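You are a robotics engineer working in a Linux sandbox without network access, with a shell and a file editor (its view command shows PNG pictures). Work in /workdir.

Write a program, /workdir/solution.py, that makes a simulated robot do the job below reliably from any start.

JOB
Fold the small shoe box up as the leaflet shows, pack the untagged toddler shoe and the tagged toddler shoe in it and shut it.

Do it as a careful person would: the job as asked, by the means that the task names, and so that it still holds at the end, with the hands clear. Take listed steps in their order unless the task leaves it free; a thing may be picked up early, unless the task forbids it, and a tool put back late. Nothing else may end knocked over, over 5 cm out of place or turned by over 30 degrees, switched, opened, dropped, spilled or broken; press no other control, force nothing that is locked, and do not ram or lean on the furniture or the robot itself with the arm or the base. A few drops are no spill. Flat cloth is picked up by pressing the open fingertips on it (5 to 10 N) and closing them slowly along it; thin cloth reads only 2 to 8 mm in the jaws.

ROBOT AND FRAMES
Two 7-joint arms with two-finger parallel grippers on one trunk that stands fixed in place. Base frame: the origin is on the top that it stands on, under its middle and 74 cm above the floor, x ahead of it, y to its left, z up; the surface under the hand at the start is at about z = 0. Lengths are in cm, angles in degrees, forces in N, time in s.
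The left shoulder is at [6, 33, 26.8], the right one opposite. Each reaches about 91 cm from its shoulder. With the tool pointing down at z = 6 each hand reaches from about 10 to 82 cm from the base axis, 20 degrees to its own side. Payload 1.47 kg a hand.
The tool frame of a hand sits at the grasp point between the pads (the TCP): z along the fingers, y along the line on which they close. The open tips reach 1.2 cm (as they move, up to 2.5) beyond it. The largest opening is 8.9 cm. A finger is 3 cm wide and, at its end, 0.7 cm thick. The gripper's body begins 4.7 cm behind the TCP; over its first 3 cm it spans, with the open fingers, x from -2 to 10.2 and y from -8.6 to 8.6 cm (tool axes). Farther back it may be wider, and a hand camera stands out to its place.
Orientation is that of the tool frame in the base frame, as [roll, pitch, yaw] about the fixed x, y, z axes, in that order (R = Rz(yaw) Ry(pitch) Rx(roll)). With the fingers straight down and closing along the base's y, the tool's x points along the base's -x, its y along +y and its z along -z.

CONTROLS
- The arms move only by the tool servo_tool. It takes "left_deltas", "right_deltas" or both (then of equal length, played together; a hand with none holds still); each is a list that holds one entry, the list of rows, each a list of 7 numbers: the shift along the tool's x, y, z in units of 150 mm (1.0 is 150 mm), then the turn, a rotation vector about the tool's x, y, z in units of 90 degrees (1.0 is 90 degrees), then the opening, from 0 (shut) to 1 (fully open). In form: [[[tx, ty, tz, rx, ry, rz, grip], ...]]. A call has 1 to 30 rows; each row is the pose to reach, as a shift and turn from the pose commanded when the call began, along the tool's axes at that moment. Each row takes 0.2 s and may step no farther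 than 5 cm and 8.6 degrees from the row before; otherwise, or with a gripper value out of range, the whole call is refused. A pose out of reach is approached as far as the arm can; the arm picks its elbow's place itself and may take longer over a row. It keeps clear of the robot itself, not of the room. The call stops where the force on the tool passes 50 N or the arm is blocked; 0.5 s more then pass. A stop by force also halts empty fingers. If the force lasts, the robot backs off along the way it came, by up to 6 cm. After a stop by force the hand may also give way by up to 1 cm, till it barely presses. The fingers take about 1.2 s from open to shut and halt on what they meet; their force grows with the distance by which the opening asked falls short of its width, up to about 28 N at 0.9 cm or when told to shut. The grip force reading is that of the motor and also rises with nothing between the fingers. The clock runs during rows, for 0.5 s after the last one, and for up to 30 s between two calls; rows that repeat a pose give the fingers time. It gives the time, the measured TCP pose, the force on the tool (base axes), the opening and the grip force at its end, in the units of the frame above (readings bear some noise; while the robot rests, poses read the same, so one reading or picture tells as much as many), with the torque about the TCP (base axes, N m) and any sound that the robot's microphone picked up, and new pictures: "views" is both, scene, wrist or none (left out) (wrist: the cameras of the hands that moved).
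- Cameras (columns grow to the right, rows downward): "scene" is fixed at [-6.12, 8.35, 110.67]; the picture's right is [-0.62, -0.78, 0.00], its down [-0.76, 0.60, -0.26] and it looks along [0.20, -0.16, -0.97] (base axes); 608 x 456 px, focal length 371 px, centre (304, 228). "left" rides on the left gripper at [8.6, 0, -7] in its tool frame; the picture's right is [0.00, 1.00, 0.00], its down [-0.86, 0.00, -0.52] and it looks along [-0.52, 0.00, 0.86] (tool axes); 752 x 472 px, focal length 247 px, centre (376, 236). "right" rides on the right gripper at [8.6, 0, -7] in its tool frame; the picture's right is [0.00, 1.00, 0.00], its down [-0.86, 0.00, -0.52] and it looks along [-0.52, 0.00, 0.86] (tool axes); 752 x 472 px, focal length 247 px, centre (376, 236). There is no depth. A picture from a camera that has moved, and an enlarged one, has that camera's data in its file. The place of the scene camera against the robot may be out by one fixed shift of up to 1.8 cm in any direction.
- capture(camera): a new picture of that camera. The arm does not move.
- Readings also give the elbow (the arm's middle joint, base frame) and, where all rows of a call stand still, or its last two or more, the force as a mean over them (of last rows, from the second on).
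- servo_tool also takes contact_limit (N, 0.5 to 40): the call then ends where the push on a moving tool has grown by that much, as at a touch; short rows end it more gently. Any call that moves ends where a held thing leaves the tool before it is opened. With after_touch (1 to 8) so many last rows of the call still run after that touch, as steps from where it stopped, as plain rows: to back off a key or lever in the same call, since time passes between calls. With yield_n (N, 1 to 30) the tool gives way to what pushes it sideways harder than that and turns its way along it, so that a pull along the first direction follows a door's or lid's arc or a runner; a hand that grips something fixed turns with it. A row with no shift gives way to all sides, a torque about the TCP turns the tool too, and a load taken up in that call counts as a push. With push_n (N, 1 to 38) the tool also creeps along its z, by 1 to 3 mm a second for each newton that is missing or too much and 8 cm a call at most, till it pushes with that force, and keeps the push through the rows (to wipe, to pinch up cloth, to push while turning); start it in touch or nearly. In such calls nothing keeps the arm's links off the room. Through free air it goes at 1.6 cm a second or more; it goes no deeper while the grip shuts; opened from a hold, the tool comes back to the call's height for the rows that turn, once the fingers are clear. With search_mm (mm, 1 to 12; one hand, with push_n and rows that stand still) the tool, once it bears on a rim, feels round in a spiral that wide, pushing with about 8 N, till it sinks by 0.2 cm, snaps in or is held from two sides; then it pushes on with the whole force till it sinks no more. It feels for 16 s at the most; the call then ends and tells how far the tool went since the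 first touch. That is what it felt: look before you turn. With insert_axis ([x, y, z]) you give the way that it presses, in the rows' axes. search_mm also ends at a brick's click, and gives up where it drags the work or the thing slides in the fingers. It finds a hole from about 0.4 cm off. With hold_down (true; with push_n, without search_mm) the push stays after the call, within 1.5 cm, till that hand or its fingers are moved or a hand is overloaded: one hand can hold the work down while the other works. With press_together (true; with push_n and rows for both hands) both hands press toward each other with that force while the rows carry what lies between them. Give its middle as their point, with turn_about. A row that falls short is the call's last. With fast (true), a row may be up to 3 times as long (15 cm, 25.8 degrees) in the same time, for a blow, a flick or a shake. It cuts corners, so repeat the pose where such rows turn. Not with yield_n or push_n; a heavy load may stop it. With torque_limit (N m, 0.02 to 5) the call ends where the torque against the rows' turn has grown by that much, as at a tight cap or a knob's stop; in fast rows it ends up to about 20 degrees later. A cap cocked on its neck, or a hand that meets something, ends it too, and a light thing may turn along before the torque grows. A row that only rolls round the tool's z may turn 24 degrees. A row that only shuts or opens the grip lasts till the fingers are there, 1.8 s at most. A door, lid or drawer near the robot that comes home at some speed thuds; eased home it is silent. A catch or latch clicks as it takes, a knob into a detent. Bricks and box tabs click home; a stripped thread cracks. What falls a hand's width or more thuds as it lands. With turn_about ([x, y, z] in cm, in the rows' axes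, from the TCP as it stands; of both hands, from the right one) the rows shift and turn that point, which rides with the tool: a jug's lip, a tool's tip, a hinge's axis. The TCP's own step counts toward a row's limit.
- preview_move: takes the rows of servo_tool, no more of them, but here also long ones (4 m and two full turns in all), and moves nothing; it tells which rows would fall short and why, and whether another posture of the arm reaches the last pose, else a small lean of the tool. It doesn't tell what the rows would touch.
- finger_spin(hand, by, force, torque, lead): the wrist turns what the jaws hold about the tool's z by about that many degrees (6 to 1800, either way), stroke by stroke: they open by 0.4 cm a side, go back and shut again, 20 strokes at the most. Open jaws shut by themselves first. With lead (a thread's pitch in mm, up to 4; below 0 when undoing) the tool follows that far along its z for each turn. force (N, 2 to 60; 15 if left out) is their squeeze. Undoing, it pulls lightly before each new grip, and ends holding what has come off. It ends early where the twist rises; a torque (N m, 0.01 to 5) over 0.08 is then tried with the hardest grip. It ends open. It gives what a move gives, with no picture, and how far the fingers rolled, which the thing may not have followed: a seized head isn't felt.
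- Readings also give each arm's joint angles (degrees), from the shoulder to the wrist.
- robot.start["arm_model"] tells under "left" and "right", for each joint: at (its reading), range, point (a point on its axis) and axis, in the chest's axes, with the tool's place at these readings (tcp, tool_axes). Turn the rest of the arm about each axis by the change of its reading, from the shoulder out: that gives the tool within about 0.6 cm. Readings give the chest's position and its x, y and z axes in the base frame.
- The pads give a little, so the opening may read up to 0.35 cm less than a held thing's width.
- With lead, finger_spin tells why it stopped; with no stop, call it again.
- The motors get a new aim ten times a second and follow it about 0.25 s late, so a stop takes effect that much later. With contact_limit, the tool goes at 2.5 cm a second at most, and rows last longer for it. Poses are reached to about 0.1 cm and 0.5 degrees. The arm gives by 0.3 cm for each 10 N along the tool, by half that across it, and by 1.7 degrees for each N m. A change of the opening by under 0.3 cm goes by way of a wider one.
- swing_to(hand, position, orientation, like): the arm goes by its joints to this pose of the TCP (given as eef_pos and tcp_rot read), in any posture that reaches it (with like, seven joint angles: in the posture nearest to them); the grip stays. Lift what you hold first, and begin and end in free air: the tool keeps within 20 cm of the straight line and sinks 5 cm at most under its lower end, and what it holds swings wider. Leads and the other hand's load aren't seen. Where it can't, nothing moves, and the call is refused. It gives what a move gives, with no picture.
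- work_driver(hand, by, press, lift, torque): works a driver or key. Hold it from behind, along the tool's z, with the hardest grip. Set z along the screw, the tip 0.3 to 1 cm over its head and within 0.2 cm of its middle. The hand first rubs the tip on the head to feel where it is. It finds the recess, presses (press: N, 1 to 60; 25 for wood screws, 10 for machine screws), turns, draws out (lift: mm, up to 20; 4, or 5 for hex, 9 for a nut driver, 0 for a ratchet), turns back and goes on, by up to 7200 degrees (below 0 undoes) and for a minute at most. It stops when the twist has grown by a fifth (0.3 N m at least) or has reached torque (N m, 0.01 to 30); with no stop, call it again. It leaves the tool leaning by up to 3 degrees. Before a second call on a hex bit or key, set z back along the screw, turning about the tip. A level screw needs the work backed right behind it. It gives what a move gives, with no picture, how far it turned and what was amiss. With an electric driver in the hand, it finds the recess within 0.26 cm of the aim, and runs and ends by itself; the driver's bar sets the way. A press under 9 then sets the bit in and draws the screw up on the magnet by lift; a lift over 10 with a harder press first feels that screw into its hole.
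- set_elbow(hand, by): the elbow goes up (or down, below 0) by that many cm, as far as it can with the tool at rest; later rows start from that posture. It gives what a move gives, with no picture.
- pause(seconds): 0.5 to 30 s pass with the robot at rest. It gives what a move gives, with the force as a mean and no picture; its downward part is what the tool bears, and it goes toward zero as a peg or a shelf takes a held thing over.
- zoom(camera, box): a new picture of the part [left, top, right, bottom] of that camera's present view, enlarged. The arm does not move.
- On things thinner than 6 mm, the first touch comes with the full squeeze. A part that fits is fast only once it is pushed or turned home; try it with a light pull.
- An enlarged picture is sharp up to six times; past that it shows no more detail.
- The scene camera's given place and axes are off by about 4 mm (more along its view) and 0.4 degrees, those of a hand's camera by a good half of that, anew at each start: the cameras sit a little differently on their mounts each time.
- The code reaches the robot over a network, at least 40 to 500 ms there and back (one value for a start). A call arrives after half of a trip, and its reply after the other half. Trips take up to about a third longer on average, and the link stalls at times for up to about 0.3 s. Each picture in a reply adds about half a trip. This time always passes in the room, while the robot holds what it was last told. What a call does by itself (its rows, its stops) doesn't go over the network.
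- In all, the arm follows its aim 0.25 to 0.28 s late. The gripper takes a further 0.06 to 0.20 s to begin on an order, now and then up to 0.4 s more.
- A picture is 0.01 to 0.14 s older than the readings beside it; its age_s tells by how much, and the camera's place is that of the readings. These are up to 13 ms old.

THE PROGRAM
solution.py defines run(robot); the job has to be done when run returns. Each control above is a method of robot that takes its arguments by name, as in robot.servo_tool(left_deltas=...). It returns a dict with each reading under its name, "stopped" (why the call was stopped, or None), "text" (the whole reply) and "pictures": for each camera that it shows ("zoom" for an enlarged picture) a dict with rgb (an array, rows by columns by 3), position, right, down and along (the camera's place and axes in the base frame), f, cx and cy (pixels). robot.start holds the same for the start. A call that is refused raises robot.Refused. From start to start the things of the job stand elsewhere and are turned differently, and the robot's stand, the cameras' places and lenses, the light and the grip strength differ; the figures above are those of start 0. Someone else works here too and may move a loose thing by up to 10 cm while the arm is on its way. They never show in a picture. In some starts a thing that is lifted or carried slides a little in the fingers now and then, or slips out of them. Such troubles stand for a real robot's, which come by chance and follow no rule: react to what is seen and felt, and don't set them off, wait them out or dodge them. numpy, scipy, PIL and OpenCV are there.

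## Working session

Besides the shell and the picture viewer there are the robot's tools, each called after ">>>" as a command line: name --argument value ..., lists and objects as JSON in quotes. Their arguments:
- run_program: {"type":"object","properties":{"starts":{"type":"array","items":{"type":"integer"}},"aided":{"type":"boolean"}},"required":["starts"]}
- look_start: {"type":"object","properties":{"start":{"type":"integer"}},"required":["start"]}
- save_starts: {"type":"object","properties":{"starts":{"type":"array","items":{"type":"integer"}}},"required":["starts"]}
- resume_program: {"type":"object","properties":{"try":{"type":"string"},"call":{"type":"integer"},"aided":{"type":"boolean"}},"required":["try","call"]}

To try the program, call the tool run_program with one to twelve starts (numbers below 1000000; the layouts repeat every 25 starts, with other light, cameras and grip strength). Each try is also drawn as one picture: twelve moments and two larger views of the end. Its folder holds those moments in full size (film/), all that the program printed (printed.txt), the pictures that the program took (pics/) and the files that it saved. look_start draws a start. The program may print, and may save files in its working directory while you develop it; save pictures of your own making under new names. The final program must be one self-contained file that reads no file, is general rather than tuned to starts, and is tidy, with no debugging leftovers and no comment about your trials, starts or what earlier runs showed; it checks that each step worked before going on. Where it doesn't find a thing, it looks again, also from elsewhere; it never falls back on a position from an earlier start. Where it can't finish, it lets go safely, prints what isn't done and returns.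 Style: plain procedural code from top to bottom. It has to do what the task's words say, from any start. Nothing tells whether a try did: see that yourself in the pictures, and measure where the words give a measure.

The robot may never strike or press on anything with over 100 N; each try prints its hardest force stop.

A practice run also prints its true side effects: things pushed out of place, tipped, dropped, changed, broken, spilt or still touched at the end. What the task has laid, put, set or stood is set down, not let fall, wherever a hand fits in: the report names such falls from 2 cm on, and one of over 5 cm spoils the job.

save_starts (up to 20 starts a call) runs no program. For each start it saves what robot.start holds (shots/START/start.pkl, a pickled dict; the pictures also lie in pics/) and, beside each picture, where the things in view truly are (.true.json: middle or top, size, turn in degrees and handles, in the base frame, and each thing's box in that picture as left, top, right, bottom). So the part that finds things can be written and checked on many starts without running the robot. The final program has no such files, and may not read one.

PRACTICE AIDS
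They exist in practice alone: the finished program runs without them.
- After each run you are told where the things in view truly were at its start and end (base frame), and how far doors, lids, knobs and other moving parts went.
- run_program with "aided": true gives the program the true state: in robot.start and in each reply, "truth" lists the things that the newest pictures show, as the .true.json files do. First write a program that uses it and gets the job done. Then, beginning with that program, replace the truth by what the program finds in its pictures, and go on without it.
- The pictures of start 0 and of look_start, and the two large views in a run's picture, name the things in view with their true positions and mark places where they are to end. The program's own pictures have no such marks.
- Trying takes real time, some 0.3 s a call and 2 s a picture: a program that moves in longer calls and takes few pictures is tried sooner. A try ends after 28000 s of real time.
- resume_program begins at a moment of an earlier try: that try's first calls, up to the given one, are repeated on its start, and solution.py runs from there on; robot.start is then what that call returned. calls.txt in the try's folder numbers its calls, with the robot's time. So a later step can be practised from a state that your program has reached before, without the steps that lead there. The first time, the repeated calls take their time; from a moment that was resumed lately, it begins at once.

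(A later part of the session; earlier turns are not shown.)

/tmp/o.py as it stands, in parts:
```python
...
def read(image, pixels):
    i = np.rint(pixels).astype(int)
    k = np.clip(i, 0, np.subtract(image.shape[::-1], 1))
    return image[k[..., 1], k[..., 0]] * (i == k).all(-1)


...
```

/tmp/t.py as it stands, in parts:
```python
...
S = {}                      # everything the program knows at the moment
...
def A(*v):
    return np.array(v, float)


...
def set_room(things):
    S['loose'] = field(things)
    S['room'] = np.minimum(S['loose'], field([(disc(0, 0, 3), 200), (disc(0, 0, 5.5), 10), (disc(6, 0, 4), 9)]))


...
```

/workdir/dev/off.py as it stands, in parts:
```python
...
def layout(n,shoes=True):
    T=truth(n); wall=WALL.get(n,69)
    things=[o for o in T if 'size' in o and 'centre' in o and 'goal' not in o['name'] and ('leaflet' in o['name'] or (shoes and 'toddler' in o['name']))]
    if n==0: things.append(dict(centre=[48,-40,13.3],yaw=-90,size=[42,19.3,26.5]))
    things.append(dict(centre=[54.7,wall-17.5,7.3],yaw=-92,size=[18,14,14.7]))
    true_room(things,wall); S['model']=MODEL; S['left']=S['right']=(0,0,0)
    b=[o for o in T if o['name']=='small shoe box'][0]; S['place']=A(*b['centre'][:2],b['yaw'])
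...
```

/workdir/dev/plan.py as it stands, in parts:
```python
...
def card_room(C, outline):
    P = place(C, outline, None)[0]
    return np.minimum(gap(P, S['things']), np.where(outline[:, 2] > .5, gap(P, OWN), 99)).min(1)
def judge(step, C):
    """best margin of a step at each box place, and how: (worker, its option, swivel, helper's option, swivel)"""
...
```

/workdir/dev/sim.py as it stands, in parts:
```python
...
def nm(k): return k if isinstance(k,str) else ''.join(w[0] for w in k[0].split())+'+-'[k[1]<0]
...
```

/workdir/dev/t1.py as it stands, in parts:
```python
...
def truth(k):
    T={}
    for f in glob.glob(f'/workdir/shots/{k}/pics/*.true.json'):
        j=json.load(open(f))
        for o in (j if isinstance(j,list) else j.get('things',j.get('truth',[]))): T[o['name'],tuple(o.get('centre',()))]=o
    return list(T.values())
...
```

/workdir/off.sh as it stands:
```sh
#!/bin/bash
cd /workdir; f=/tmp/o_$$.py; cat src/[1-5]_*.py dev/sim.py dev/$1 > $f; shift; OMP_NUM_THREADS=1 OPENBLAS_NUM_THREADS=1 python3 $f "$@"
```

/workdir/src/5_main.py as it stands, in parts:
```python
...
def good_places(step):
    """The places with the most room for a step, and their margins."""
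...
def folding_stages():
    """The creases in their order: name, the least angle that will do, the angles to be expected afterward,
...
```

```bash
cd /workdir; cat src/5_main.py; cat dev/sim.py; cat dev/s1.py; cat dev/z_debug.py; ls dev runs
```

```text
# ---------------------------------------------------------------- making room

def legs(start, ends, n=12):
    """Straight ways from one place to others."""
    d = np.c_[ends[:, :2] - start[:2], wrap(ends[:, 2] - start[2])]
    return start + d[:, None] * np.linspace(0, 1, n)[:, None]


def drag_room(options, pts, start, ends):
    """Margin of moving a thing with these points from start to each of the ends, and the way of the hand for it."""
    path = legs(start, ends)
    room = A(*[card_room(leg, pts) for leg in path])
    limit = room.min(1) - min(room[0, 0] - 1, 0)
    best, how = np.full(len(ends), -99.), np.empty(len(ends), object)
    for q, keys in options:
        for h in HANDS:
            for swivel in (0, -30, 30):
                first = path_room(h, *placed(start[None], A(keys[0][0], q[0]), A(keys[0][1], q[1])), keys[0][2], swivel)[0]
                k = np.flatnonzero(np.minimum(limit, first) > np.maximum(best + .3, -2))
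                P, R = placed(path[k].reshape(-1, 3), q[0][None], q[1][None])
                m = path_room(h, P.reshape(-1, 12, 3), R.reshape(-1, 12, 3, 3), keys[0][2], swivel)[0]
                m = np.minimum(np.minimum(limit[k], first), m)
                up = m > best[k] + .3
                best[k[up]], how[k[up]] = m[up], dict(work=(h, q, keys, swivel))
    return best, how


def drag(way, end):
    """Move the box by a pinched wall or, while it is flat, under a pressing finger."""
    path = legs(S['place'], end[None])[0]
    park(other(way[0]), way_balls(way, path[::3]))
    if way[2][0][2]:
        h, q = pinch(way)
        go(h, *[world(q, place) for place in path], v=1.5, w=4, hold=1)
        grip(h, min(.35, way[2][1][2]))
        S['place'] = end
    else:
        h, q = approach(way)
        go(h, world(raised(q, .3)), v=2, hold=1, sync=True)
        go(h, (None,), hold=5, push_n=7)
        q = raised(q, S[h][0][2] - q[0][2]) if abs(S[h][0][2] - q[0][2]) < 1 else q
        go(h, *[world(q, place) for place in path], v=1, w=3, push_n=7)
        S['place'] = path[0] + (path[-1] - path[0]) * (.8, .8, .6)
    lift(h, 9)
    look()


def free_places(pts, n):
    """Up to n places at which the card has room, some of them near its present one."""
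    places = np.r_[S['place'] + RANDOM.normal(0, (5, 5, 25), (600, 3)), RANDOM.uniform((12, -25, -180), (52, 50, 180), (24000, 3))]
    return places[np.concatenate([card_room(part, pts[::2]) for part in np.split(places, 20)]) > 0][:n]


def good_places(step):
    """The places with the most room for a step, and their margins."""
    places = np.r_[S['place'][None], free_places(step[0], 1500)]
    m = judge(step, places)[0]
    for _ in range(2):
        more = (places[np.argsort(-m)[:60], None] + RANDOM.normal(0, (1.5, 1.5, 8), (4, 3))).reshape(-1, 3)
        places, m = np.r_[places, more], np.r_[m, judge(step, more)[0]]
    k = np.argsort(-np.minimum(m, 2) + RANDOM.uniform(0, .8, len(m)))[:250]
    k = k[m[k] >= min(0, m.max() - .4)]
    return places[k], np.minimum(m[k], 2)


def route(steps, handles):
    """A drag toward where the first of the steps can be done, and as many after it as may be. Gives the
    margin to be had there, the way of the hand and the end of the drag."""
    places, m = good_places(steps[0])
    later, going, pts = 0, m, card_points(S['fold'])
    for step in steps[1:]:
        going = np.clip(judge(step, places)[0], 0, np.maximum(going, 0))
        later = later + going / 4
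    room, drags = drag_room(handles, pts, S['place'], places)
    effort = np.abs(np.diff(legs(S['place'], places, 2), axis=1))[:, 0] @ (.01, .01, .002) * (3 if handles is FLAT_HANDLES else 1)
    k = np.argmax(np.minimum(m, room + .5) + later * (room > 0) - effort)
    best = min(m[k], room[k] + .5), drags[k], places[k]
    if best[0] < min(.7, m.max() - .3):
        stops = free_places(pts, 400)
        first, drags = drag_room(handles, pts, S['place'], stops)
        k = np.argsort(-first)[:np.clip((first > .5).sum(), 20, 120)]
        stops, first, drags = stops[k], first[k], drags[k]
        for k in np.argsort(-m - later)[:70:7]:
            both = np.minimum(np.minimum(first, drag_room(handles, pts, places[k], stops)[0]) + .5, m[k])
            j = np.argmax(both)
            if both[j] > best[0] + .2:
                best = both[j], drags[j], stops[j]
    return best


def arrange(steps):
    """The ways of the two hands for the first of the steps, after moving the box if there is no room."""
    handles = RIM_HANDLES if any(map(in_box, S['shoes'])) else FRONT_HANDLES if S['fold'].get('front', 0) > 55 else FLAT_HANDLES
    for drags in range(9, -1, -1):
        m, how = judge(steps[0], S['place'][None])
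        if m[0] > .5 or not drags:
            break
        margin, way, end = route(steps, handles)
        if margin < max(m[0] + .5, -1):
            break
        drag(way['work'], end)
    if m[0] < -1.5:
        raise Again('no room to work on the box')
    for way in filter(None, how[0].values()):
        park(other(way[0]), way_balls(way))
    return how[0]


# ---------------------------------------------------------------- the shoes

def take(way, shoe):
    h, q, keys, swivel = way
    place = shoe['place']
    park(other(h), way_balls(way, place[None]))
    transfer(h, world(keys[0], place), swivel)
    go(h, world(keys[0], place), hold=1, sync=True)
    look_at_shoe(shoe, [snap(h)])
    set_room(shoe)
    if norm(S[h][0] - world(keys[0], shoe['place'])[0]) > 2.5 or abs(wrap(shoe['place'][2] - place[2])) > 20:
        raise Again('the shoe has been moved')
    go(h, world(keys[0], shoe['place']), world((*raised(q, 5)[:2], None), shoe['place']), v=2)
    go(h, world(keys[1], shoe['place']), v=1, hold=1, contact_limit=10)
    grip(h, .42, 0)
    grip(h, 0, 3)
    if not 2.2 < width(h) < 5.6:
        raise Again('the jaws missed the shoe')
    S['load'] = h


def set_down(h, *path, gap=2.5):
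    """Lower a shoe along a path until it stands, let it go and draw back."""
    if not go(h, *path, v=.6, hold=1, contact_limit=7, feel=True) and width(h) > 1.5:
        short = S[h][0][2] - path[-1][0][2]
        if short > 2.4:
            raise Again('something lies under the shoe')
        if norm(S[h][0] - path[-1][0] - short * Z) > .5:
            go(h, raised(S[h], .5), raised(path[-1], short + .5), raised(path[-1], short + .1), v=.6, hold=1)
    if width(h) < 1.5:
        raise Again('the shoe slipped')
    S['load'] = None
    grip(h, (width(h) + gap) / OPEN, 3)
    go(h, (S[h][0] - 4 * S[h][1][:, 2],), v=1)


def move_aside(shoe):
    """Stand a shoe where it is out of the way and can be taken with the hand upright. True if it stands so."""
    set_room(shoe)
    pts = shoe_points(np.zeros(3), shoe['roll']) + 1.5 * Z
    spots = RANDOM.uniform((5, -70, -180), (58, 75, 180), (4000, 3))
    flat = placed(S['place'][None], card_points(S['fold']))[0, :, :2]
    i = np.int32(spots[:, :2] - CORNER[:2])
    keep = (distances(S['table'])[i[:, 0], i[:, 1]] < -7) & (card_room(spots, pts) > 3) & (norm(spots[:, None, :2] - flat).min((1, 2)) > 9)
    spots = np.r_[shoe['place'][None], spots[keep]]
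    handy = np.max([m for h in HANDS for m, _, _ in ways(h, spots, shoe_grips(shoe))], 0)
    worth = 5 * np.minimum(handy, 1) + np.minimum(norm(spots[:, :2] - S['centre'])[:, 0], 36) / 3 * (not S['fold'].get('front'))
    k = np.argsort(-worth + norm(spots[:, :2] - spots[0, :2])[:, 0] / 30)[:300]
    room, how = drag_room(shoe_grips(shoe, (0, 18, -18, 33, -33, 45, -45)), pts, spots[0], spots[k])
    score = worth[k] + 8 * np.minimum(room - .5, 0) - np.abs(np.diff(legs(spots[0], spots[k], 2), axis=1))[:, 0] @ (.02, .02, .003)
    if score.max() < worth[0] + .7 or room[np.argmax(score)] < -1:
        set_room()
        return True
    way, end = how[np.argmax(score)]['work'], spots[k[np.argmax(score)]]
    h, q = way[0], (*way[1][:2], 0)
    park(other(h), way_balls(way, legs(spots[0], end[None], 4)[0]))
    take(way, shoe)
    for place in legs(shoe['place'], end[None], 3)[0]:
        shoe['place'] = place
        go(h, *[world(raised(q, 1.5), p) for p in legs(S.get('from', place), place[None], 6)[0]], v=2, w=6)
        S['from'] = place
    del S['from']
    set_down(h, world(raised(q, -.1), end))
    go(h, world((*way[2][0][:2], None), end), v=2, hold=1, sync=True)
    look_at_shoe(shoe, [snap(h)])
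    return False


def picks(shoe):
    """For each hand the ways in which it can take a shoe upright, the roomiest first."""
    set_room(shoe)
    found = sorted(((m[0], way) for h in HANDS for m, _, way in ways(h, shoe['place'][None], shoe_grips(shoe))), key=lambda f: -f[0])
    set_room()
    return {h: [way for m, way in found if way[0] == h and m > max(min(.5, found[0][0] - .3), -1.5)] for h in HANDS}


def packing_step(shoe, rear):
    return card_points(S['fold']), {h: packing_options(found[0][1], rear) if found else [] for h, found in picks(shoe).items()}, []


def wrist_roll(way, place):
    return reach(way[0], *world(way[2][0], place), way[3])[1]


def pack(shoe):
    """Set a shoe into the free half of the box. True once it lies there."""
    lanes = [s['lane'] for s in S['shoes'] if 'lane' in s]
    if in_box(shoe):
        _, v, yaw = from_box(shoe)
        if abs(sin(yaw)) < .3 and (abs(v - lanes[0]) > 3.8 if lanes else abs(v) > 1.8):
            shoe['lane'] = v
            return True
    elif not move_aside(shoe):
        return False
    rear = not lanes or lanes[0] < 0
    later = [packing_step(s, False) for s in S['shoes'] if s is not shoe and 'lane' not in s]
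    how = arrange([packing_step(shoe, rear), *later, closing_step()])['work']
    h, best = how[0], (-np.inf, None, None)
    for pick in picks(shoe)[h]:
        for m, _, way in ways(h, S['place'][None], packing_options(pick[1], rear)):
            best = max(best, (min(m[0], 1.5) - abs(wrist_roll(pick, shoe['place']) - wrist_roll(way, S['place'])) / 4, pick, way), key=lambda b: b[0])
    _, pick, way = best
    if not pick:
        raise Again('the shoe is out of reach')
    (heel, lane, path), source = way[1], world((*pick[2][0][:2], 0), shoe['place'])
    park(other(h), np.r_[way_balls(pick, shoe['place'][None]), way_balls(way)])
    take(pick, shoe)
    stand = S[h]
    try:
        lift(h, 12)
        transfer(h, world(path[0]), way[3])
        go(h, world(path[0]), hold=1, sync=True)
        f = fit([snap(h)], S['place'], S['fold'])
        if f['wrong'] > max(25, .6 * f['right']) or norm((f['place'] - S['place']) * (1, 1, .2)) > 1.5:
            raise Again('the box has been moved')
        go(h, world(path[1]), v=1.5)
        set_down(h, *map(world, path[2:]), gap=.7)
    except Again:
        shoe['near'] = S[h][0][:2]
        if width(h) > 1.5:
            lift(h, max(18 - S[h][0][2], 0))
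            transfer(h, source, pick[3])
            go(h, raised(stand, 3), v=2)
            set_down(h, stand)
        raise
    go(h, world((*path[1][:2], None)), world((*path[0][:2], None)), v=2, hold=1, sync=True)
    views = [snap(h)]
    look(views=views)
    shoe['place'] = A(*placed(S['place'][None], lane * Y[None])[0, 0, :2], S['place'][2] + 90 - 90 * heel)
    if inside(views[0], shoe_points(shoe['place']), views[0]['blue']) < 6:
        raise Again('the shoe does not show in the box')
    shoe['lane'] = lane
    return True


# ---------------------------------------------------------------- the job

def folding_stages():
    """The creases in their order: name, the least angle that will do, the angles to be expected afterward,
    the room that the step needs (card, working hand, holding hand), and the move with its arguments."""
    F = {'front': 84}
    stages = [('front', 68, F, (card_points(F, {'front': 150}), edge_options((-3, -5.7), (0, -1), 6.3), press_options((0, 1), (-3, 16, 15))),
               fold_over, ((0, -1), 6.3, 154))]
    for s in (1, -1):
        stages.append((('front ear', s), 70, {('front ear', s): 90}, (card_points(F), ear_options(s), front_holds(s, 5)), sweep_ear, (s,)))
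    for s in (1, -1):
        holds = press_options((-s, 0), (-13 * s, 4, 0), (-5 * s, 8.3, 22), (-13 * s, 4, 15))
        stages.append((('back ear', s), 72, {('back ear', s): 92}, (card_points(F), edge_options((7.8 * s, 8.3), (s, 0), 5.4), holds),
                       fold_over, ((s, 0), 5.4, 160, 3.8)))
    G = {**F, 'tuck': 70, ('wing', 1): 90, ('wing', -1): 90}
    holds = press_options((0, -1), (0, 13.6, 25), (0, 13.6, 32))
    stages.append(('tuck', 50, {'tuck': 73}, (card_points(F, G), edge_options((0, 23.27), (0, 1), 6.1), holds), fold_over, ((0, 1), 6.1, 130)))
    for s, holds in ((1, press_options((-1, 0), (-11, 18.5, 0), (-11, 18.5, 15))), (-1, wing_handles(1))):
        stages.append((('wing', s), 78, {('wing', s): 95}, (card_points(F, G), edge_options((7.25 * s, 17.9), (s, 0), 5.7), holds),
                       fold_over, ((s, 0), 5.7, 164, 3.8)))
    for s in (1, -1):
        up, half = {('inner', s): 87}, {('outer', s): 40, ('inner', s): 43}
        shut = {('outer', s): 90, ('top', s): 90, ('inner', s): 90, 'back': 85, 'lid': -20}
        stages.append((('inner', s), 62, up, (card_points(G, {**G, **up}), edge_options((14.7 * s, -2.3), (s, 0), 6.65), front_holds(s)),
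                       fold_over, ((s, 0), 6.65, 160)))
        stages.append((('outer', s), 22, half, (card_points({**G, **up}), flap_options(s), front_holds(s)), raise_flap, (s,)))
        if s > 0:
            swept = [{**G, **half, 'back': back, 'lid': lid} for back, lid in ((0, 0), (15, 0), (45, -23), (90, -23))]
            step = card_points(*swept), first_roll_options(s), prop_options(-s)
        else:
            step = card_points({**G, **half}), roll_options(s), side_handles(-s)
        stages.append((('outer', s), 78, shut, step, roll_wall, (s,)))
        G = {**G, **shut}
    return stages


def make_fold(stages):
    name, least, expected, _, move, arguments = stages[0]
    if S['fold'].get(name, 0) < least:
        how = arrange([stage[3] for stage in stages])
        S['expected'] = expected
        move(how, *arguments)
        look(S.pop('expected'))
    return S['fold'].get(name, 0) >= least


def closing_step():
    return card_points(S['fold']), lid_options(), guide_options()


def close():
    """Turn the wings in and shut the lid. True if it stays shut."""
    for s in (1, -1):
        if S['fold']['wing', s] < 93:
            push_wing(arrange([(card_points(S['fold']), wing_options(s), []), closing_step()]), s)
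            S['fold']['wing', s] = 95
            look()
    how = arrange([closing_step()])
    S['expected'] = {'lid': 92, 'tuck': 90}
    shut_lid(how)
    look(S.pop('expected'))
    if S['fold']['back'] + S['fold']['lid'] > 170 and S['fold']['tuck'] > 75:
        return True
    S['fold'].update({('wing', s): 90 for s in (1, -1)})
    return False


def persist(what, action, *arguments):
    """Repeat an action until it has worked, with a fresh look at everything after each mishap."""
    S['doing'] = what
    for _ in range(6):
        try:
            if S.pop('mishap', None):
                let_go()
                look(S.pop('expected', None))
                if action in (move_aside, pack):
                    look_at_shoe(*arguments, [])
            if action(*arguments):
                return
        except Again as mishap:
            S['mishap'] = str(mishap)
    raise Stuck(S.get('mishap', 'it did not hold'))


def run(robot):
    S.update(robot=robot, reply=robot.start, model=robot.start['arm_model'], clicks=0, load=None, place=np.zeros(3), fold={}, shoes=[],
             mounts=np.zeros(12), doing='looking over the table')
    S['mounts known'] = np.diag([25.] * 12)
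    for h in HANDS:
        S[h] = *measured(h), min(1., width(h) / OPEN)
    try:
        survey()
        stages = folding_stages()
        S['centre'] = work_centre(stages)
        for shoe in S['shoes']:
            persist('moving a shoe aside', move_aside, shoe)
        for k, stage in enumerate(stages):
            persist('folding the crease %s' % (stage[0],), make_fold, stages[k:k + 3])
        for shoe, name in zip(S['shoes'], ('untagged', 'tagged')):
            persist('packing the %s shoe' % name, pack, shoe)
        persist('shutting the lid', close)
    except (Stuck, Again) as reason:
        let_go()
        print('Not done: the job stopped while %s (%s).' % (S['doing'], reason))

import glob,json,time,sys,pickle
np.set_printoptions(precision=1,suppress=True,linewidth=200)
def truth(n):
    T={}
    for f in glob.glob('/workdir/shots/%d/pics/*.true.json'%n):
        d=json.load(open(f)); d=d if isinstance(d,list) else [v for v in d.values() if isinstance(v,list)][0]
        for o in d: T[o['name']]=o
    return T
WALL={0:49,8:49,12:49,1:59,10:59,3:74,5:74,6:79,2:74,11:74}; FAR={3:59,5:59,6:59}
def layout(n):
    T=truth(n); wall=WALL.get(n,69); far=FAR.get(n,64); x,y=GRID.transpose(2,0,1)
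    def rect(c,yaw,size): return np.maximum.accumulate((np.abs((GRID-c[:2])@rot(Z,yaw)[:2,:2])<=A(*size)/2+.3).all(-1))
    o=T.get('box leaflet',dict(centre=[50,-40],yaw=-97))
    tall=rect(o['centre'],o['yaw'],(42,19.3)); low=rect([far-9.3,wall-17],-90,(19,14.5))|((y<wall-120)&(x>18))
    S.clear(); S.update(wall=wall,fold={},load=None,model=pickle.load(open('/workdir/shots/%d/start.pkl'%n,'rb'))['arm_model'],table=(x>2)&(x<far)&(y<wall)&(y>wall-120),
      fixed=field([(distances(low),16),(distances(tall),27),(far-1-x,200)]),
      shoes=[dict(place=A(*T[k]['centre'][:2],T[k]['yaw']-90),roll=0) for k in ('untagged toddler shoe','tagged toddler shoe')])
    b=T['small shoe box']; S['place']=A(*b['centre'][:2],b['yaw']); set_room()
def park(*a): pass
def drag(way,end):
    path=legs(S['place'],end[None])[0]; S['place']=end if way[2][0][2] else path[0]+(path[-1]-path[0])*(.8,.8,.6); print(' [%s>%s]'%(way[0][0],S['place'].round().astype(int)),end='',flush=True); S['drags']=S.get('drags',0)+1
def nm(k): return k if isinstance(k,str) else ''.join(w[0] for w in k[0].split())+'+-'[k[1]<0]
def dry(steps,name):
    try: arrange(steps)
    except Again: pass
    print(' %s:%.1f'%(name,judge(steps[0],S['place'][None])[0][0]),end='',flush=True)
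for n in map(int,sys.argv[1:]):
    layout(n); S['shoes']=[]; set_room(); st=folding_stages(); t=time.time(); print('L',n,end='')
    for k,s in enumerate(st):
        dry([x[3] for x in st[k:k+3]],nm(s[0])); S['fold'].update(s[2])
    print(' | drags',S.get('drags'),'%.0fs'%(time.time()-t))


import json
np.set_printoptions(precision=2, suppress=True, linewidth=200)
_call, _go = call, go
KEY = {'front wall': 'front', 'back wall': 'back', 'lid': 'lid', 'tuck flap': 'tuck'}
for _s, _n in ((1, 'right '), (-1, 'left ')):
    for _a, _b in (('front ear',) * 2, ('back ear',) * 2, ('lid wing', 'wing'), ('outer wall', 'outer'), ('wall top', 'top'), ('inner wall', 'inner')): KEY[_n + _a] = _b, _s
ALL = {}; SEEN = {}
def note(r):
    for o in r.get('truth', []) or []:
        k = o['name'].replace('small shoe box ', ''); S['truth'][k] = ALL[k] = o
def sound(): return ' '.join(l for l in S['reply']['text'].split('\n') if 'sound' in l.lower() or 'click' in l)
def truth_room(wall=59):
    T = [ALL[k] for k in ('box leaflet', 'tagged toddler shoe', 'untagged toddler shoe') if k in ALL and k not in S.get('packed', ())]
    true_room(T + [dict(centre=[54.7, wall - 17.5, 7.3], yaw=-92, size=[18, 14, 14.7])], wall)
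def truth_fold():
    S['fold'].update({KEY[k]: o['now'] for k, o in S['truth'].items() if k in KEY})
def call(name, **kw):
    r = _call(name, **kw); S['n'] = S.get('n', 0) + 1; note(r)
    with open('log.jsonl', 'a') as f: f.write(json.dumps({'n': S['n'], 'name': name, 'kw': kw, 'r': {k: v for k, v in r.items() if k not in ('pictures',)}}, default=lambda o: np.asarray(o).tolist()) + '\n')
    return r
def go(h, *path, **kw):
    ok = _go(h, *path, **kw)
    if not ok and 'contact_limit' not in kw:
        r = S['reply']; print('  !', S['n'], h, (r['stopped'] or '')[:90], measured(h)[0], force(h), ' '.join(l[-110:] for l in r['text'].split('\n') if 'out of reach' in l))
    return ok
def init(robot):
    S.update(robot=robot, reply=robot.start, truth={}, n=0, clicks=0, load=None, model=robot.start.get('arm_model') or MODEL); note(robot.start); S.setdefault('fold', {})
    for h in HANDS: S[h] = *measured(h), min(1., width(h) / OPEN) * (width(h) > .3)
def look(cam='scene left right'):
    S['truth'] = {}
    for c in cam.split(): call('capture', camera=c)
    T = S['truth']; c = np.array(T['small shoe box']['centre'], float); num = 0
    for k, q in (('tuck flap', 23.27j), ('lid', 12.17j), ('back wall', 5.7j), ('front wall', -5.7j), ('left outer wall', -8.05), ('right outer wall', 8.05), ('left wall top', -14.45), ('right wall top', 14.45)):
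        if k in T and abs(T[k]['pivot'][2]) < .25: d = T[k]['pivot'] - c; num += complex(d[0], d[1]) * np.conj(q)
    S['place'] = A(*c[:2], np.degrees(np.angle(num)) if num else T['small shoe box']['yaw']); truth_fold(); rep('look', shown=True)
def here(h):
    p, R = measured(h); return rot(Z, S['place'][2]).T @ (p + R[:, 2] * tip(min(1, width(h) / OPEN)) - S['place'] * (1, 1, 0))
def short(k): return ''.join(w[0] for w in k.split()) if k != 'lid' else 'lid'
def rep(tag, h=None, look=None, shown=False):
    s = '%3d %s' % (S['n'], tag)
    if h: s += ' p%s F%s w%.2f' % (here(h).round(2), (force(h) @ rot(Z, S['place'][2])).round(1), width(h))
    if look:
        S['truth'] = {}
        for c in look.split(): call('capture', camera=c)
    if look or shown:
        b = S['truth'].get('small shoe box', {})
        now = {short(k): o['now'] for k, o in sorted(S['truth'].items()) if 'now' in o}; now['box'] = A(*b.get('centre', (0, 0, 0)), b.get('yaw', 0) / 3)
        ch = {k: v for k, v in now.items() if np.abs(v - SEEN.get(k, 0)).max() > (.25 if k == 'box' else 1.5)}; SEEN.update(ch)
        s += ' ' + ' '.join('box%s %s' % (b.get('centre'), b.get('yaw')) if k == 'box' else '%s=%.0f' % (k, v) for k, v in ch.items())
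    print(s.replace('  ', ' '))
def true_room(T, wall):
    def rect(o):
        d = (GRID - o['centre'][:2]) @ rot(Z, o['yaw'])[:2, :2]
        return (np.abs(d) <= A(*o['size'][:2]) / 2).all(-1)
    S['wall'] = wall; set_room([(distances(rect(o)), o['centre'][2] + o['size'][2] / 2) for o in T] + [(60.5 - GRID[..., 0], 200)])
def room10():
    true_room([dict(centre=[48.7, -33.7, 13.3], yaw=-96, size=[42, 19.3, 26.5]), dict(centre=[54.7, 41.5, 11], yaw=-92, size=[18, 14, 7.3]),
               dict(centre=[35.4, 30.7, 2.6], yaw=63, size=[4.6, 11.6, 5.1]), dict(centre=[19.4, -31.1, 2.6], yaw=52, size=[4.6, 11.6, 5.1])], 59)
MODEL = {'left': {'at': [29.89, 9.88, 11.12, 99.28, -2.01, 71.02, -138.5], 'range': [[-175.0, 175.0], [-116.0, 118.0], [-175.0, 175.0], [-3.0, 181.0], [-175.0, 175.0], [-95.0, 178.0], [-175.0, 175.0]], 'point': [[6.0, 33.0, 0.0], [6.0, 33.0, 0.0], [10.36, 30.49, 28.87], [14.26, 27.09, 27.98], [40.58, 4.16, 24.17], [40.58, 4.16, 24.17], [46.27, -0.88, 14.47]], 'axis': [[0.0, 0.0, -1.0], [0.4983, 0.867, 0.0], [-0.1488, 0.0855, -0.9852], [0.6537, 0.756, -0.0331], [-0.7082, 0.6266, 0.3252], [0.6627, 0.7489, 0.0], [0.0, 0.0, 1.0]], 'slides': [False, False, False, False, False, False, False], 'tcp': [46.27, -0.88, -0.51], 'tool_axes': [[-1.0, 0.0, 0.0], [0.0, 1.0, 0.0], [0.0, 0.0, -1.0]]}, 'right': {'at': [-87.65, -14.83, -1.04, 124.34, -0.28, 70.49, 91.44], 'range': [[-175.0, 175.0], [-116.0, 118.0], [-175.0, 175.0], [-3.0, 181.0], [-175.0, 175.0], [-95.0, 178.0], [-175.0, 175.0]], 'point': [[6.0, -33.0, 0.0], [6.0, -33.0, 0.0], [5.69, -25.51, 28.33], [5.81, -30.58, 29.67], [6.64, -65.44, 25.54], [6.64, -65.44, 25.54], [6.83, -73.04, 15.84]], 'axis': [[0.0, 0.0, 1.0], [0.9992, 0.041, 0.0], [-0.0105, 0.2557, 0.9667], [0.9997, 0.0234, 0.0046], [0.0237, -0.9423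, -0.334], [0.9997, 0.0251, 0.0], [0.0, 0.0, -1.0]], 'slides': [False, False, False, False, False, False, False], 'tcp': [6.83, -73.04, 0.86], 'tool_axes': [[-1.0, -0.0001, 0.0], [-0.0001, 1.0, 0.0], [0.0, 0.0, -1.0]]}}
dev:
a_base.py
b_plan.py
c_steps.py
d_seq.py
data.py
diag.py
e1.py
e10.py
e11.py
e12.py
e13.py
e14.py
e15.py
e16.py
e17.py
e18.py
e19.py
e2.py
e20.py
e21.py
e22.py
e23.py
e24.py
e25.py
e26.py
e27.py
e28.py
e29.py
e3.py
e30.py
e31.py
e32.py
e33.py
e34.py
e4.py
e5.py
e6.py
e7.py
e8.py
e9.py
exe.py
lay.py
lib.py
lib2.py
m2.sh
mk.sh
o.sh
off.py
plan.py
s1.py
sim.py
t1.py
t10.py
t11.py
t12.py
t13.py
t14.py
t15.py
t16.py
t17.py
t2.py
t3.py
t4.py
t5.py
t6.py
t7.py
t8.py
t9.py
v_see.py
vd.py
z_debug.py

runs:
002_start0
003_start0
004_start0
005_start0
006_start0
007_start0
008_start0
009_start1
010_start1
011_start1
012_start1
013_start1
014_start1
015_start1
016_start1
017_start0
018_start0
019_start0
020_start0
021_start0
022_start10
023_start10
024_start10
025_start10
026_start10
027_start10
028_start10
029_start10
030_start10
031_start10
032_start10
033_start10
034_start10
035_start10
036_start10
037_start10
038_start10
039_start10
040_start10
041_start10
042_start10
043_start10
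044_start10
045_start10
046_start10
047_start10
048_start10
049_start10
050_start10
051_start10
052_start10
053_start10
054_start10
055_start10
056_start0
056_start1
056_start3
056_start5
056_start6
056_start8
```

```bash
cd /workdir; python3 - <<'E'
import re
p='src/5_main.py'; s=open(p).read()
s=s.replace('''    places = np.r_[S['place'] + RANDOM.normal(0, (5, 5, 25), (600, 3)), RANDOM.uniform((12, -25, -180), (52, 50, 180), (24000, 3))]
    return places[np.concatenate([card_room(part, pts[::2]) for part in np.split(places, 20)]) > 0][:n]
''','''    places = np.r_[S['place'] + RANDOM.normal(0, (5, 5, 25), (600, 3)), RANDOM.uniform((NEAREST, -25, -180), (52, 50, 180), (24000, 3))]
    room = np.concatenate([card_room(part, pts[::2]) for part in np.split(places, 20)])
    return places[(room > 0) & (places[:, 0] > NEAREST)][:n]
''')
s=s.replace('''        places, m = np.r_[places, more], np.r_[m, judge(step, more)[0]]
''','''        more = more[more[:, 0] > NEAREST]
        places, m = np.r_[places, more], np.r_[m, judge(step, more)[0]]
''')
s=s.replace('''def legs(start''','''NEAREST = 12                # the box is not taken nearer to the table's edge than this x


def legs(start''')
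open(p,'w').write(s)
E
(./off.sh s1.py 3 6 0 8 2 4 > /tmp/a.txt 2>&1 &) ; ./off.sh s1.py 5 1 12 7 9 11 > /tmp/b.txt 2>&1; sleep 15; cat /tmp/a.txt /tmp/b.txt; nproc; free -g
```

```text
L 3 [l>[ 25  23 -31]] [l>[ 26  21 -27]] front:1.5 [l>[29 19 31]] fe+:2.5 fe-:3.0 be+:1.4 [l>[30 15 42]] be-:2.2 [l>[30 20  8]] tuck:0.7 [l>[44 26 63]] [l>[  28   32 -175]] w+:2.0 w-:1.1 [l>[ 32  27 111]] i+:2.1 o+:1.8 o+:2.5 [l>[31 28 66]] i-:3.0 o-:3.0 o-:0.5 | drags 9 21s
L 6 [l>[ 27  24 -34]] front:0.6 [r>[27 23 28]] fe+:3.0 fe-:2.0 [l>[32 16 40]] be+:2.2 be-:2.1 [l>[32 20 12]] tuck:0.7 [l>[45 29 71]] w+:2.0 w-:0.6 [l>[33 30 45]] i+:1.7 o+:2.8 [l>[40 27 35]] [l>[ 39  31 119]] o+:2.3 [l>[35 31 50]] i-:3.0 o-:2.2 o-:0.5 | drags 9 23s
L 0 [l>[ 27   1 -91]] [l>[  30    3 -104]] front:2.2 fe+:1.9 [l>[  31    6 -128]] fe-:2.2 be+:2.2 be-:3.0 [l>[  19    4 -106]] tuck:0.7 w+:2.9 w-:1.1 [r>[ 37   5 109]] i+:2.2 o+:2.2 o+:2.6 [l>[37  6 67]] i-:3.0 o-:3.0 o-:0.5 | drags 6 18s
L 8 [l>[ 27  -3 -40]] front:1.8 [l>[33 -1 -7]] fe+:2.2 fe-:2.1 be+:3.0 be-:2.2 tuck:0.7 w+:1.6 [l>[ 26   4 -73]] w-:1.1 i+:1.1 o+:1.2 [l>[ 38   5 124]] o+:2.2 i-:2.2 o-:3.0 [r>[ 34   6 120]] o-:0.5 | drags 5 15s
L 2 [l>[ 27  28 -23]] [l>[30 29 -4]] front:3.0 [r>[30 28 42]] fe+:3.0 fe-:3.0 [l>[36 23 50]] be+:3.0 be-:2.4 [l>[36 23 22]] tuck:0.7 [l>[ 39  40 176]] [l>[  29   36 -170]] w+:1.7 w-:1.1 [l>[ 35  30 -95]] i+:2.2 o+:2.2 [l>[ 30  36 150]] o+:2.2 [l>[26 35 90]] i-:3.0 o-:3.0 o-:0.5 | drags 10 29s
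L 4 [l>[ 30  22 -30]] [l>[ 31  22 -17]] front:3.0 fe+:0.7 [r>[32 15 31]] fe-:2.6 be+:3.0 be-:2.3 [l>[34 14 14]] tuck:0.7 [l>[37  9 44]] w+:1.8 [l>[40 10 36]] w-:1.1 [l>[32 12 18]] i+:1.7 o+:1.7 [l>[29 12 84]] o+:2.4 [l>[25 13 66]] i-:2.8 o-:2.1 o-:0.5 | drags 9 23s
L 5 [l>[  16   42 -129]] [r>[  17   48 -144]] [l>[  17   49 -151]] front:1.7 [l>[28 26 35]] fe+:2.5 fe-:2.4 [l>[35 23 51]] be+:2.6 be-:2.1 [l>[36 25 22]] tuck:0.7 [l>[33 27 21]] [l>[27 32 -2]] [r>[ 21  26 -16]] [r>[25 29 11]] [r>[25 32  3]] [r>[23 26 -7]] [r>[ 21  25 -13]] [r>[ 21  24 -12]] [r>[23 26 -4]] w+:-99.0 [r>[ 25  28 -64]] w-:0.7 [r>[26 28 20]] i+:0.5 o+:0.5 o+:-99.0 [r>[28 27 61]] i-:3.0 o-:2.1 o-:0.5 | drags 18 50s
L 1 front:2.0 [r>[27  9 52]] fe+:2.2 fe-:3.0 be+:1.7 [l>[32  5 -6]] be-:2.2 tuck:0.7 [l>[33  1 22]] w+:2.4 w-:0.7 i+:0.7 o+:2.2 [l>[29  6 47]] o+:2.0 i-:2.2 o-:3.0 [l>[31 10 48]] o-:0.5 | drags 5 18s
L 12 [l>[ 23  -4 -52]] front:1.3 [l>[30  9  4]] fe+:2.6 fe-:2.5 [l>[30  3  2]] be+:3.0 be-:2.2 tuck:0.7 [l>[ 27   4 -66]] w+:2.0 w-:1.1 [r>[26 -1  4]] i+:3.0 o+:3.0 o+:2.0 [l>[27  2 83]] i-:2.0 o-:3.0 o-:0.5 | drags 6 20s
L 7 [l>[ 23  16 -60]] front:0.9 [r>[32 16 24]] fe+:3.0 fe-:3.0 be+:3.0 [l>[37  7 17]] be-:3.0 tuck:0.7 [l>[37  5 20]] w+:1.7 w-:0.9 [l>[30  8 46]] i+:2.2 o+:2.2 o+:1.5 i-:2.2 o-:3.0 [l>[30  9 56]] o-:0.5 | drags 6 18s
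L 9 [r>[ 22  16 -49]] front:0.7 [r>[27 13 17]] fe+:2.7 fe-:2.9 be+:2.0 [l>[37  7 10]] be-:2.2 tuck:0.7 [l>[33  1 21]] w+:2.2 w-:0.8 i+:1.2 [l>[27  6 53]] o+:2.2 o+:1.1 i-:2.0 o-:3.0 [l>[27  7 70]] o-:0.5 | drags 6 16s
L 11 [l>[ 26  25 -26]] [l>[30 25 -7]] front:3.0 [r>[31 25 42]] fe+:3.0 fe-:2.2 be+:0.7 [l>[41 23 34]] be-:2.0 tuck:0.7 [l>[ 38  39 185]] w+:1.5 [l>[ 38  38 167]] w-:1.1 [l>[  35   24 -111]] i+:3.0 o+:3.0 [l>[  34   22 -111]] o+:1.2 i-:2.2 o-:2.2 [r>[ 38  21 -84]] o-:0.5 | drags 9 18s
2
               total        used        free      shared  buff/cache   available
Mem:               3           0           3           0           0           3
Swap:              0           0           0
```

```bash
cd /workdir; cat > dev/s2.py <<'E'
for n in range(13):
    T=truth(n); o=T.get('box leaflet',{}); b=T['small shoe box']
    print(n,'leaflet',o.get('centre'),o.get('yaw'),'box',b['centre'][:2],b['yaw'],'shoes',[(T[k]['centre'][:2],T[k]['yaw']) for k in ('untagged toddler shoe','tagged toddler shoe')])
for n in map(int,sys.argv[1:]):
    layout(n); S['shoes']=[]; set_room(); st=folding_stages(); t=time.time(); print('L',n)
    for k,s in enumerate(st):
        S['place']=A(30,20,0.)
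        p,m=good_places(s[3]); print(' ',nm(s[0]),len(p),m.max().round(1),(m>.5).sum(),p[:5].round().astype(int).tolist()); S['fold'].update(s[2])
E
./off.sh s2.py 5
```

```text
0 leaflet None None box [17.5, -9.6] -92.0 shoes [([7.9, 19.0], 142.0), ([21.3, -38.2], 142.0)]
1 leaflet [48.7, -28.1, 13.3] -102.0 box [24.3, 4.8] 169.0 shoes [([24.7, 33.3], 138.0), ([25.0, -42.8], -26.0)]
2 leaflet [51.0, -10.7, 13.3] -90.0 box [11.8, 17.9] -84.0 shoes [([17.0, 42.8], -82.0), ([25.3, -12.8], 45.0)]
3 leaflet [44.4, -17.2, 13.3] -95.0 box [1.4, 16.4] -82.0 shoes [([28.9, 31.4], 81.0), ([18.9, -9.1], 171.0)]
4 leaflet [47.1, -22.3, 13.3] -82.0 box [17.0, 13.8] -93.0 shoes [([25.7, 32.3], 121.0), ([19.0, -21.1], 3.0)]
5 leaflet [46.5, -10.1, 13.3] -89.0 box [2.5, 16.7] -93.0 shoes [([15.8, 46.5], -124.0), ([21.3, -10.4], -58.0)]
6 leaflet [43.6, -16.5, 13.3] -94.0 box [4.7, 18.1] -88.0 shoes [([9.7, 52.7], 152.0), ([16.3, -16.3], 32.0)]
7 leaflet [52.4, -23.9, 13.3] -88.0 box [18.7, 16.9] -67.0 shoes [([20.6, 39.8], 66.0), ([18.9, -24.9], -107.0)]
8 leaflet [48.3, -44.4, 13.3] -86.0 box [11.3, -14.2] -88.0 shoes [([18.3, 14.1], -162.0), ([21.2, -37.6], -67.0)]
9 leaflet [48.2, -26.3, 13.3] -99.0 box [12.6, 12.9] -89.0 shoes [([26.2, 28.0], 92.0), ([28.1, -21.2], -153.0)]
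10 leaflet [48.7, -33.7, 13.3] -96.0 box [17.3, 7.3] -100.0 shoes [([35.4, 30.7], 63.0), ([19.4, -31.1], 52.0)]
11 leaflet [46.9, -15.8, 13.3] -85.0 box [12.5, 13.7] -78.0 shoes [([17.1, 48.4], 135.0), ([20.4, -16.4], -92.0)]
12 leaflet None None box [17.4, -12.6] -71.0 shoes [([17.5, 17.1], -76.0), ([21.6, -37.0], 128.0)]
L 5
  front 250 2.0 250 [[32, 23, 2], [31, 26, -7], [29, 23, -3], [32, 22, -7], [31, 24, 2]]
  fe+ 250 2.0 250 [[29, 22, 35], [24, 28, 38], [21, 24, 32], [24, 27, 25], [21, 29, 52]]
  fe- 250 2.0 250 [[19, 22, 46], [23, 24, 44], [25, 24, 39], [19, 24, 68], [23, 23, 40]]
  be+ 250 2.0 250 [[35, 21, 43], [35, 19, 27], [28, 15, 25], [34, 21, 55], [33, 17, 33]]
  be- 250 2.0 250 [[38, 21, 40], [24, 25, -89], [37, 34, 99], [29, 18, 64], [31, 17, 67]]
  tuck 250 0.7 243 [[35, 23, 13], [30, 27, 7], [13, -11, -25], [34, 22, 17], [34, 21, 7]]
  w+ 99 1.6 18 [[24, 45, -134], [14, -4, 7], [14, -4, 4], [12, -4, 6], [15, -4, 11]]
  w- 250 1.1 247 [[25, 40, 182], [21, 38, -164], [15, 42, -147], [21, 41, -148], [23, 38, -169]]
  i+ 250 2.0 250 [[32, 34, -94], [27, 28, 32], [31, 36, -97], [26, 20, 16], [25, 20, 10]]
  o+ 250 2.0 250 [[32, 21, 6], [27, 24, 17], [29, 22, 3], [30, 27, 26], [32, 28, 21]]
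  o+ 250 2.0 214 [[27, 17, 97], [27, 16, 87], [31, 33, 136], [30, 36, 139], [24, 16, 87]]
  i- 250 2.0 250 [[33, 27, 65], [33, 24, 48], [25, 28, 61], [32, 26, 59], [35, 33, -77]]
  o- 250 2.0 250 [[35, 38, -90], [28, 24, 56], [33, 44, -66], [26, 22, 55], [24, 29, 70]]
  o- 237 0.5 0 [[33, 35, 48], [22, 19, 79], [18, 16, 85], [32, 34, 51], [26, 29, 69]]
```

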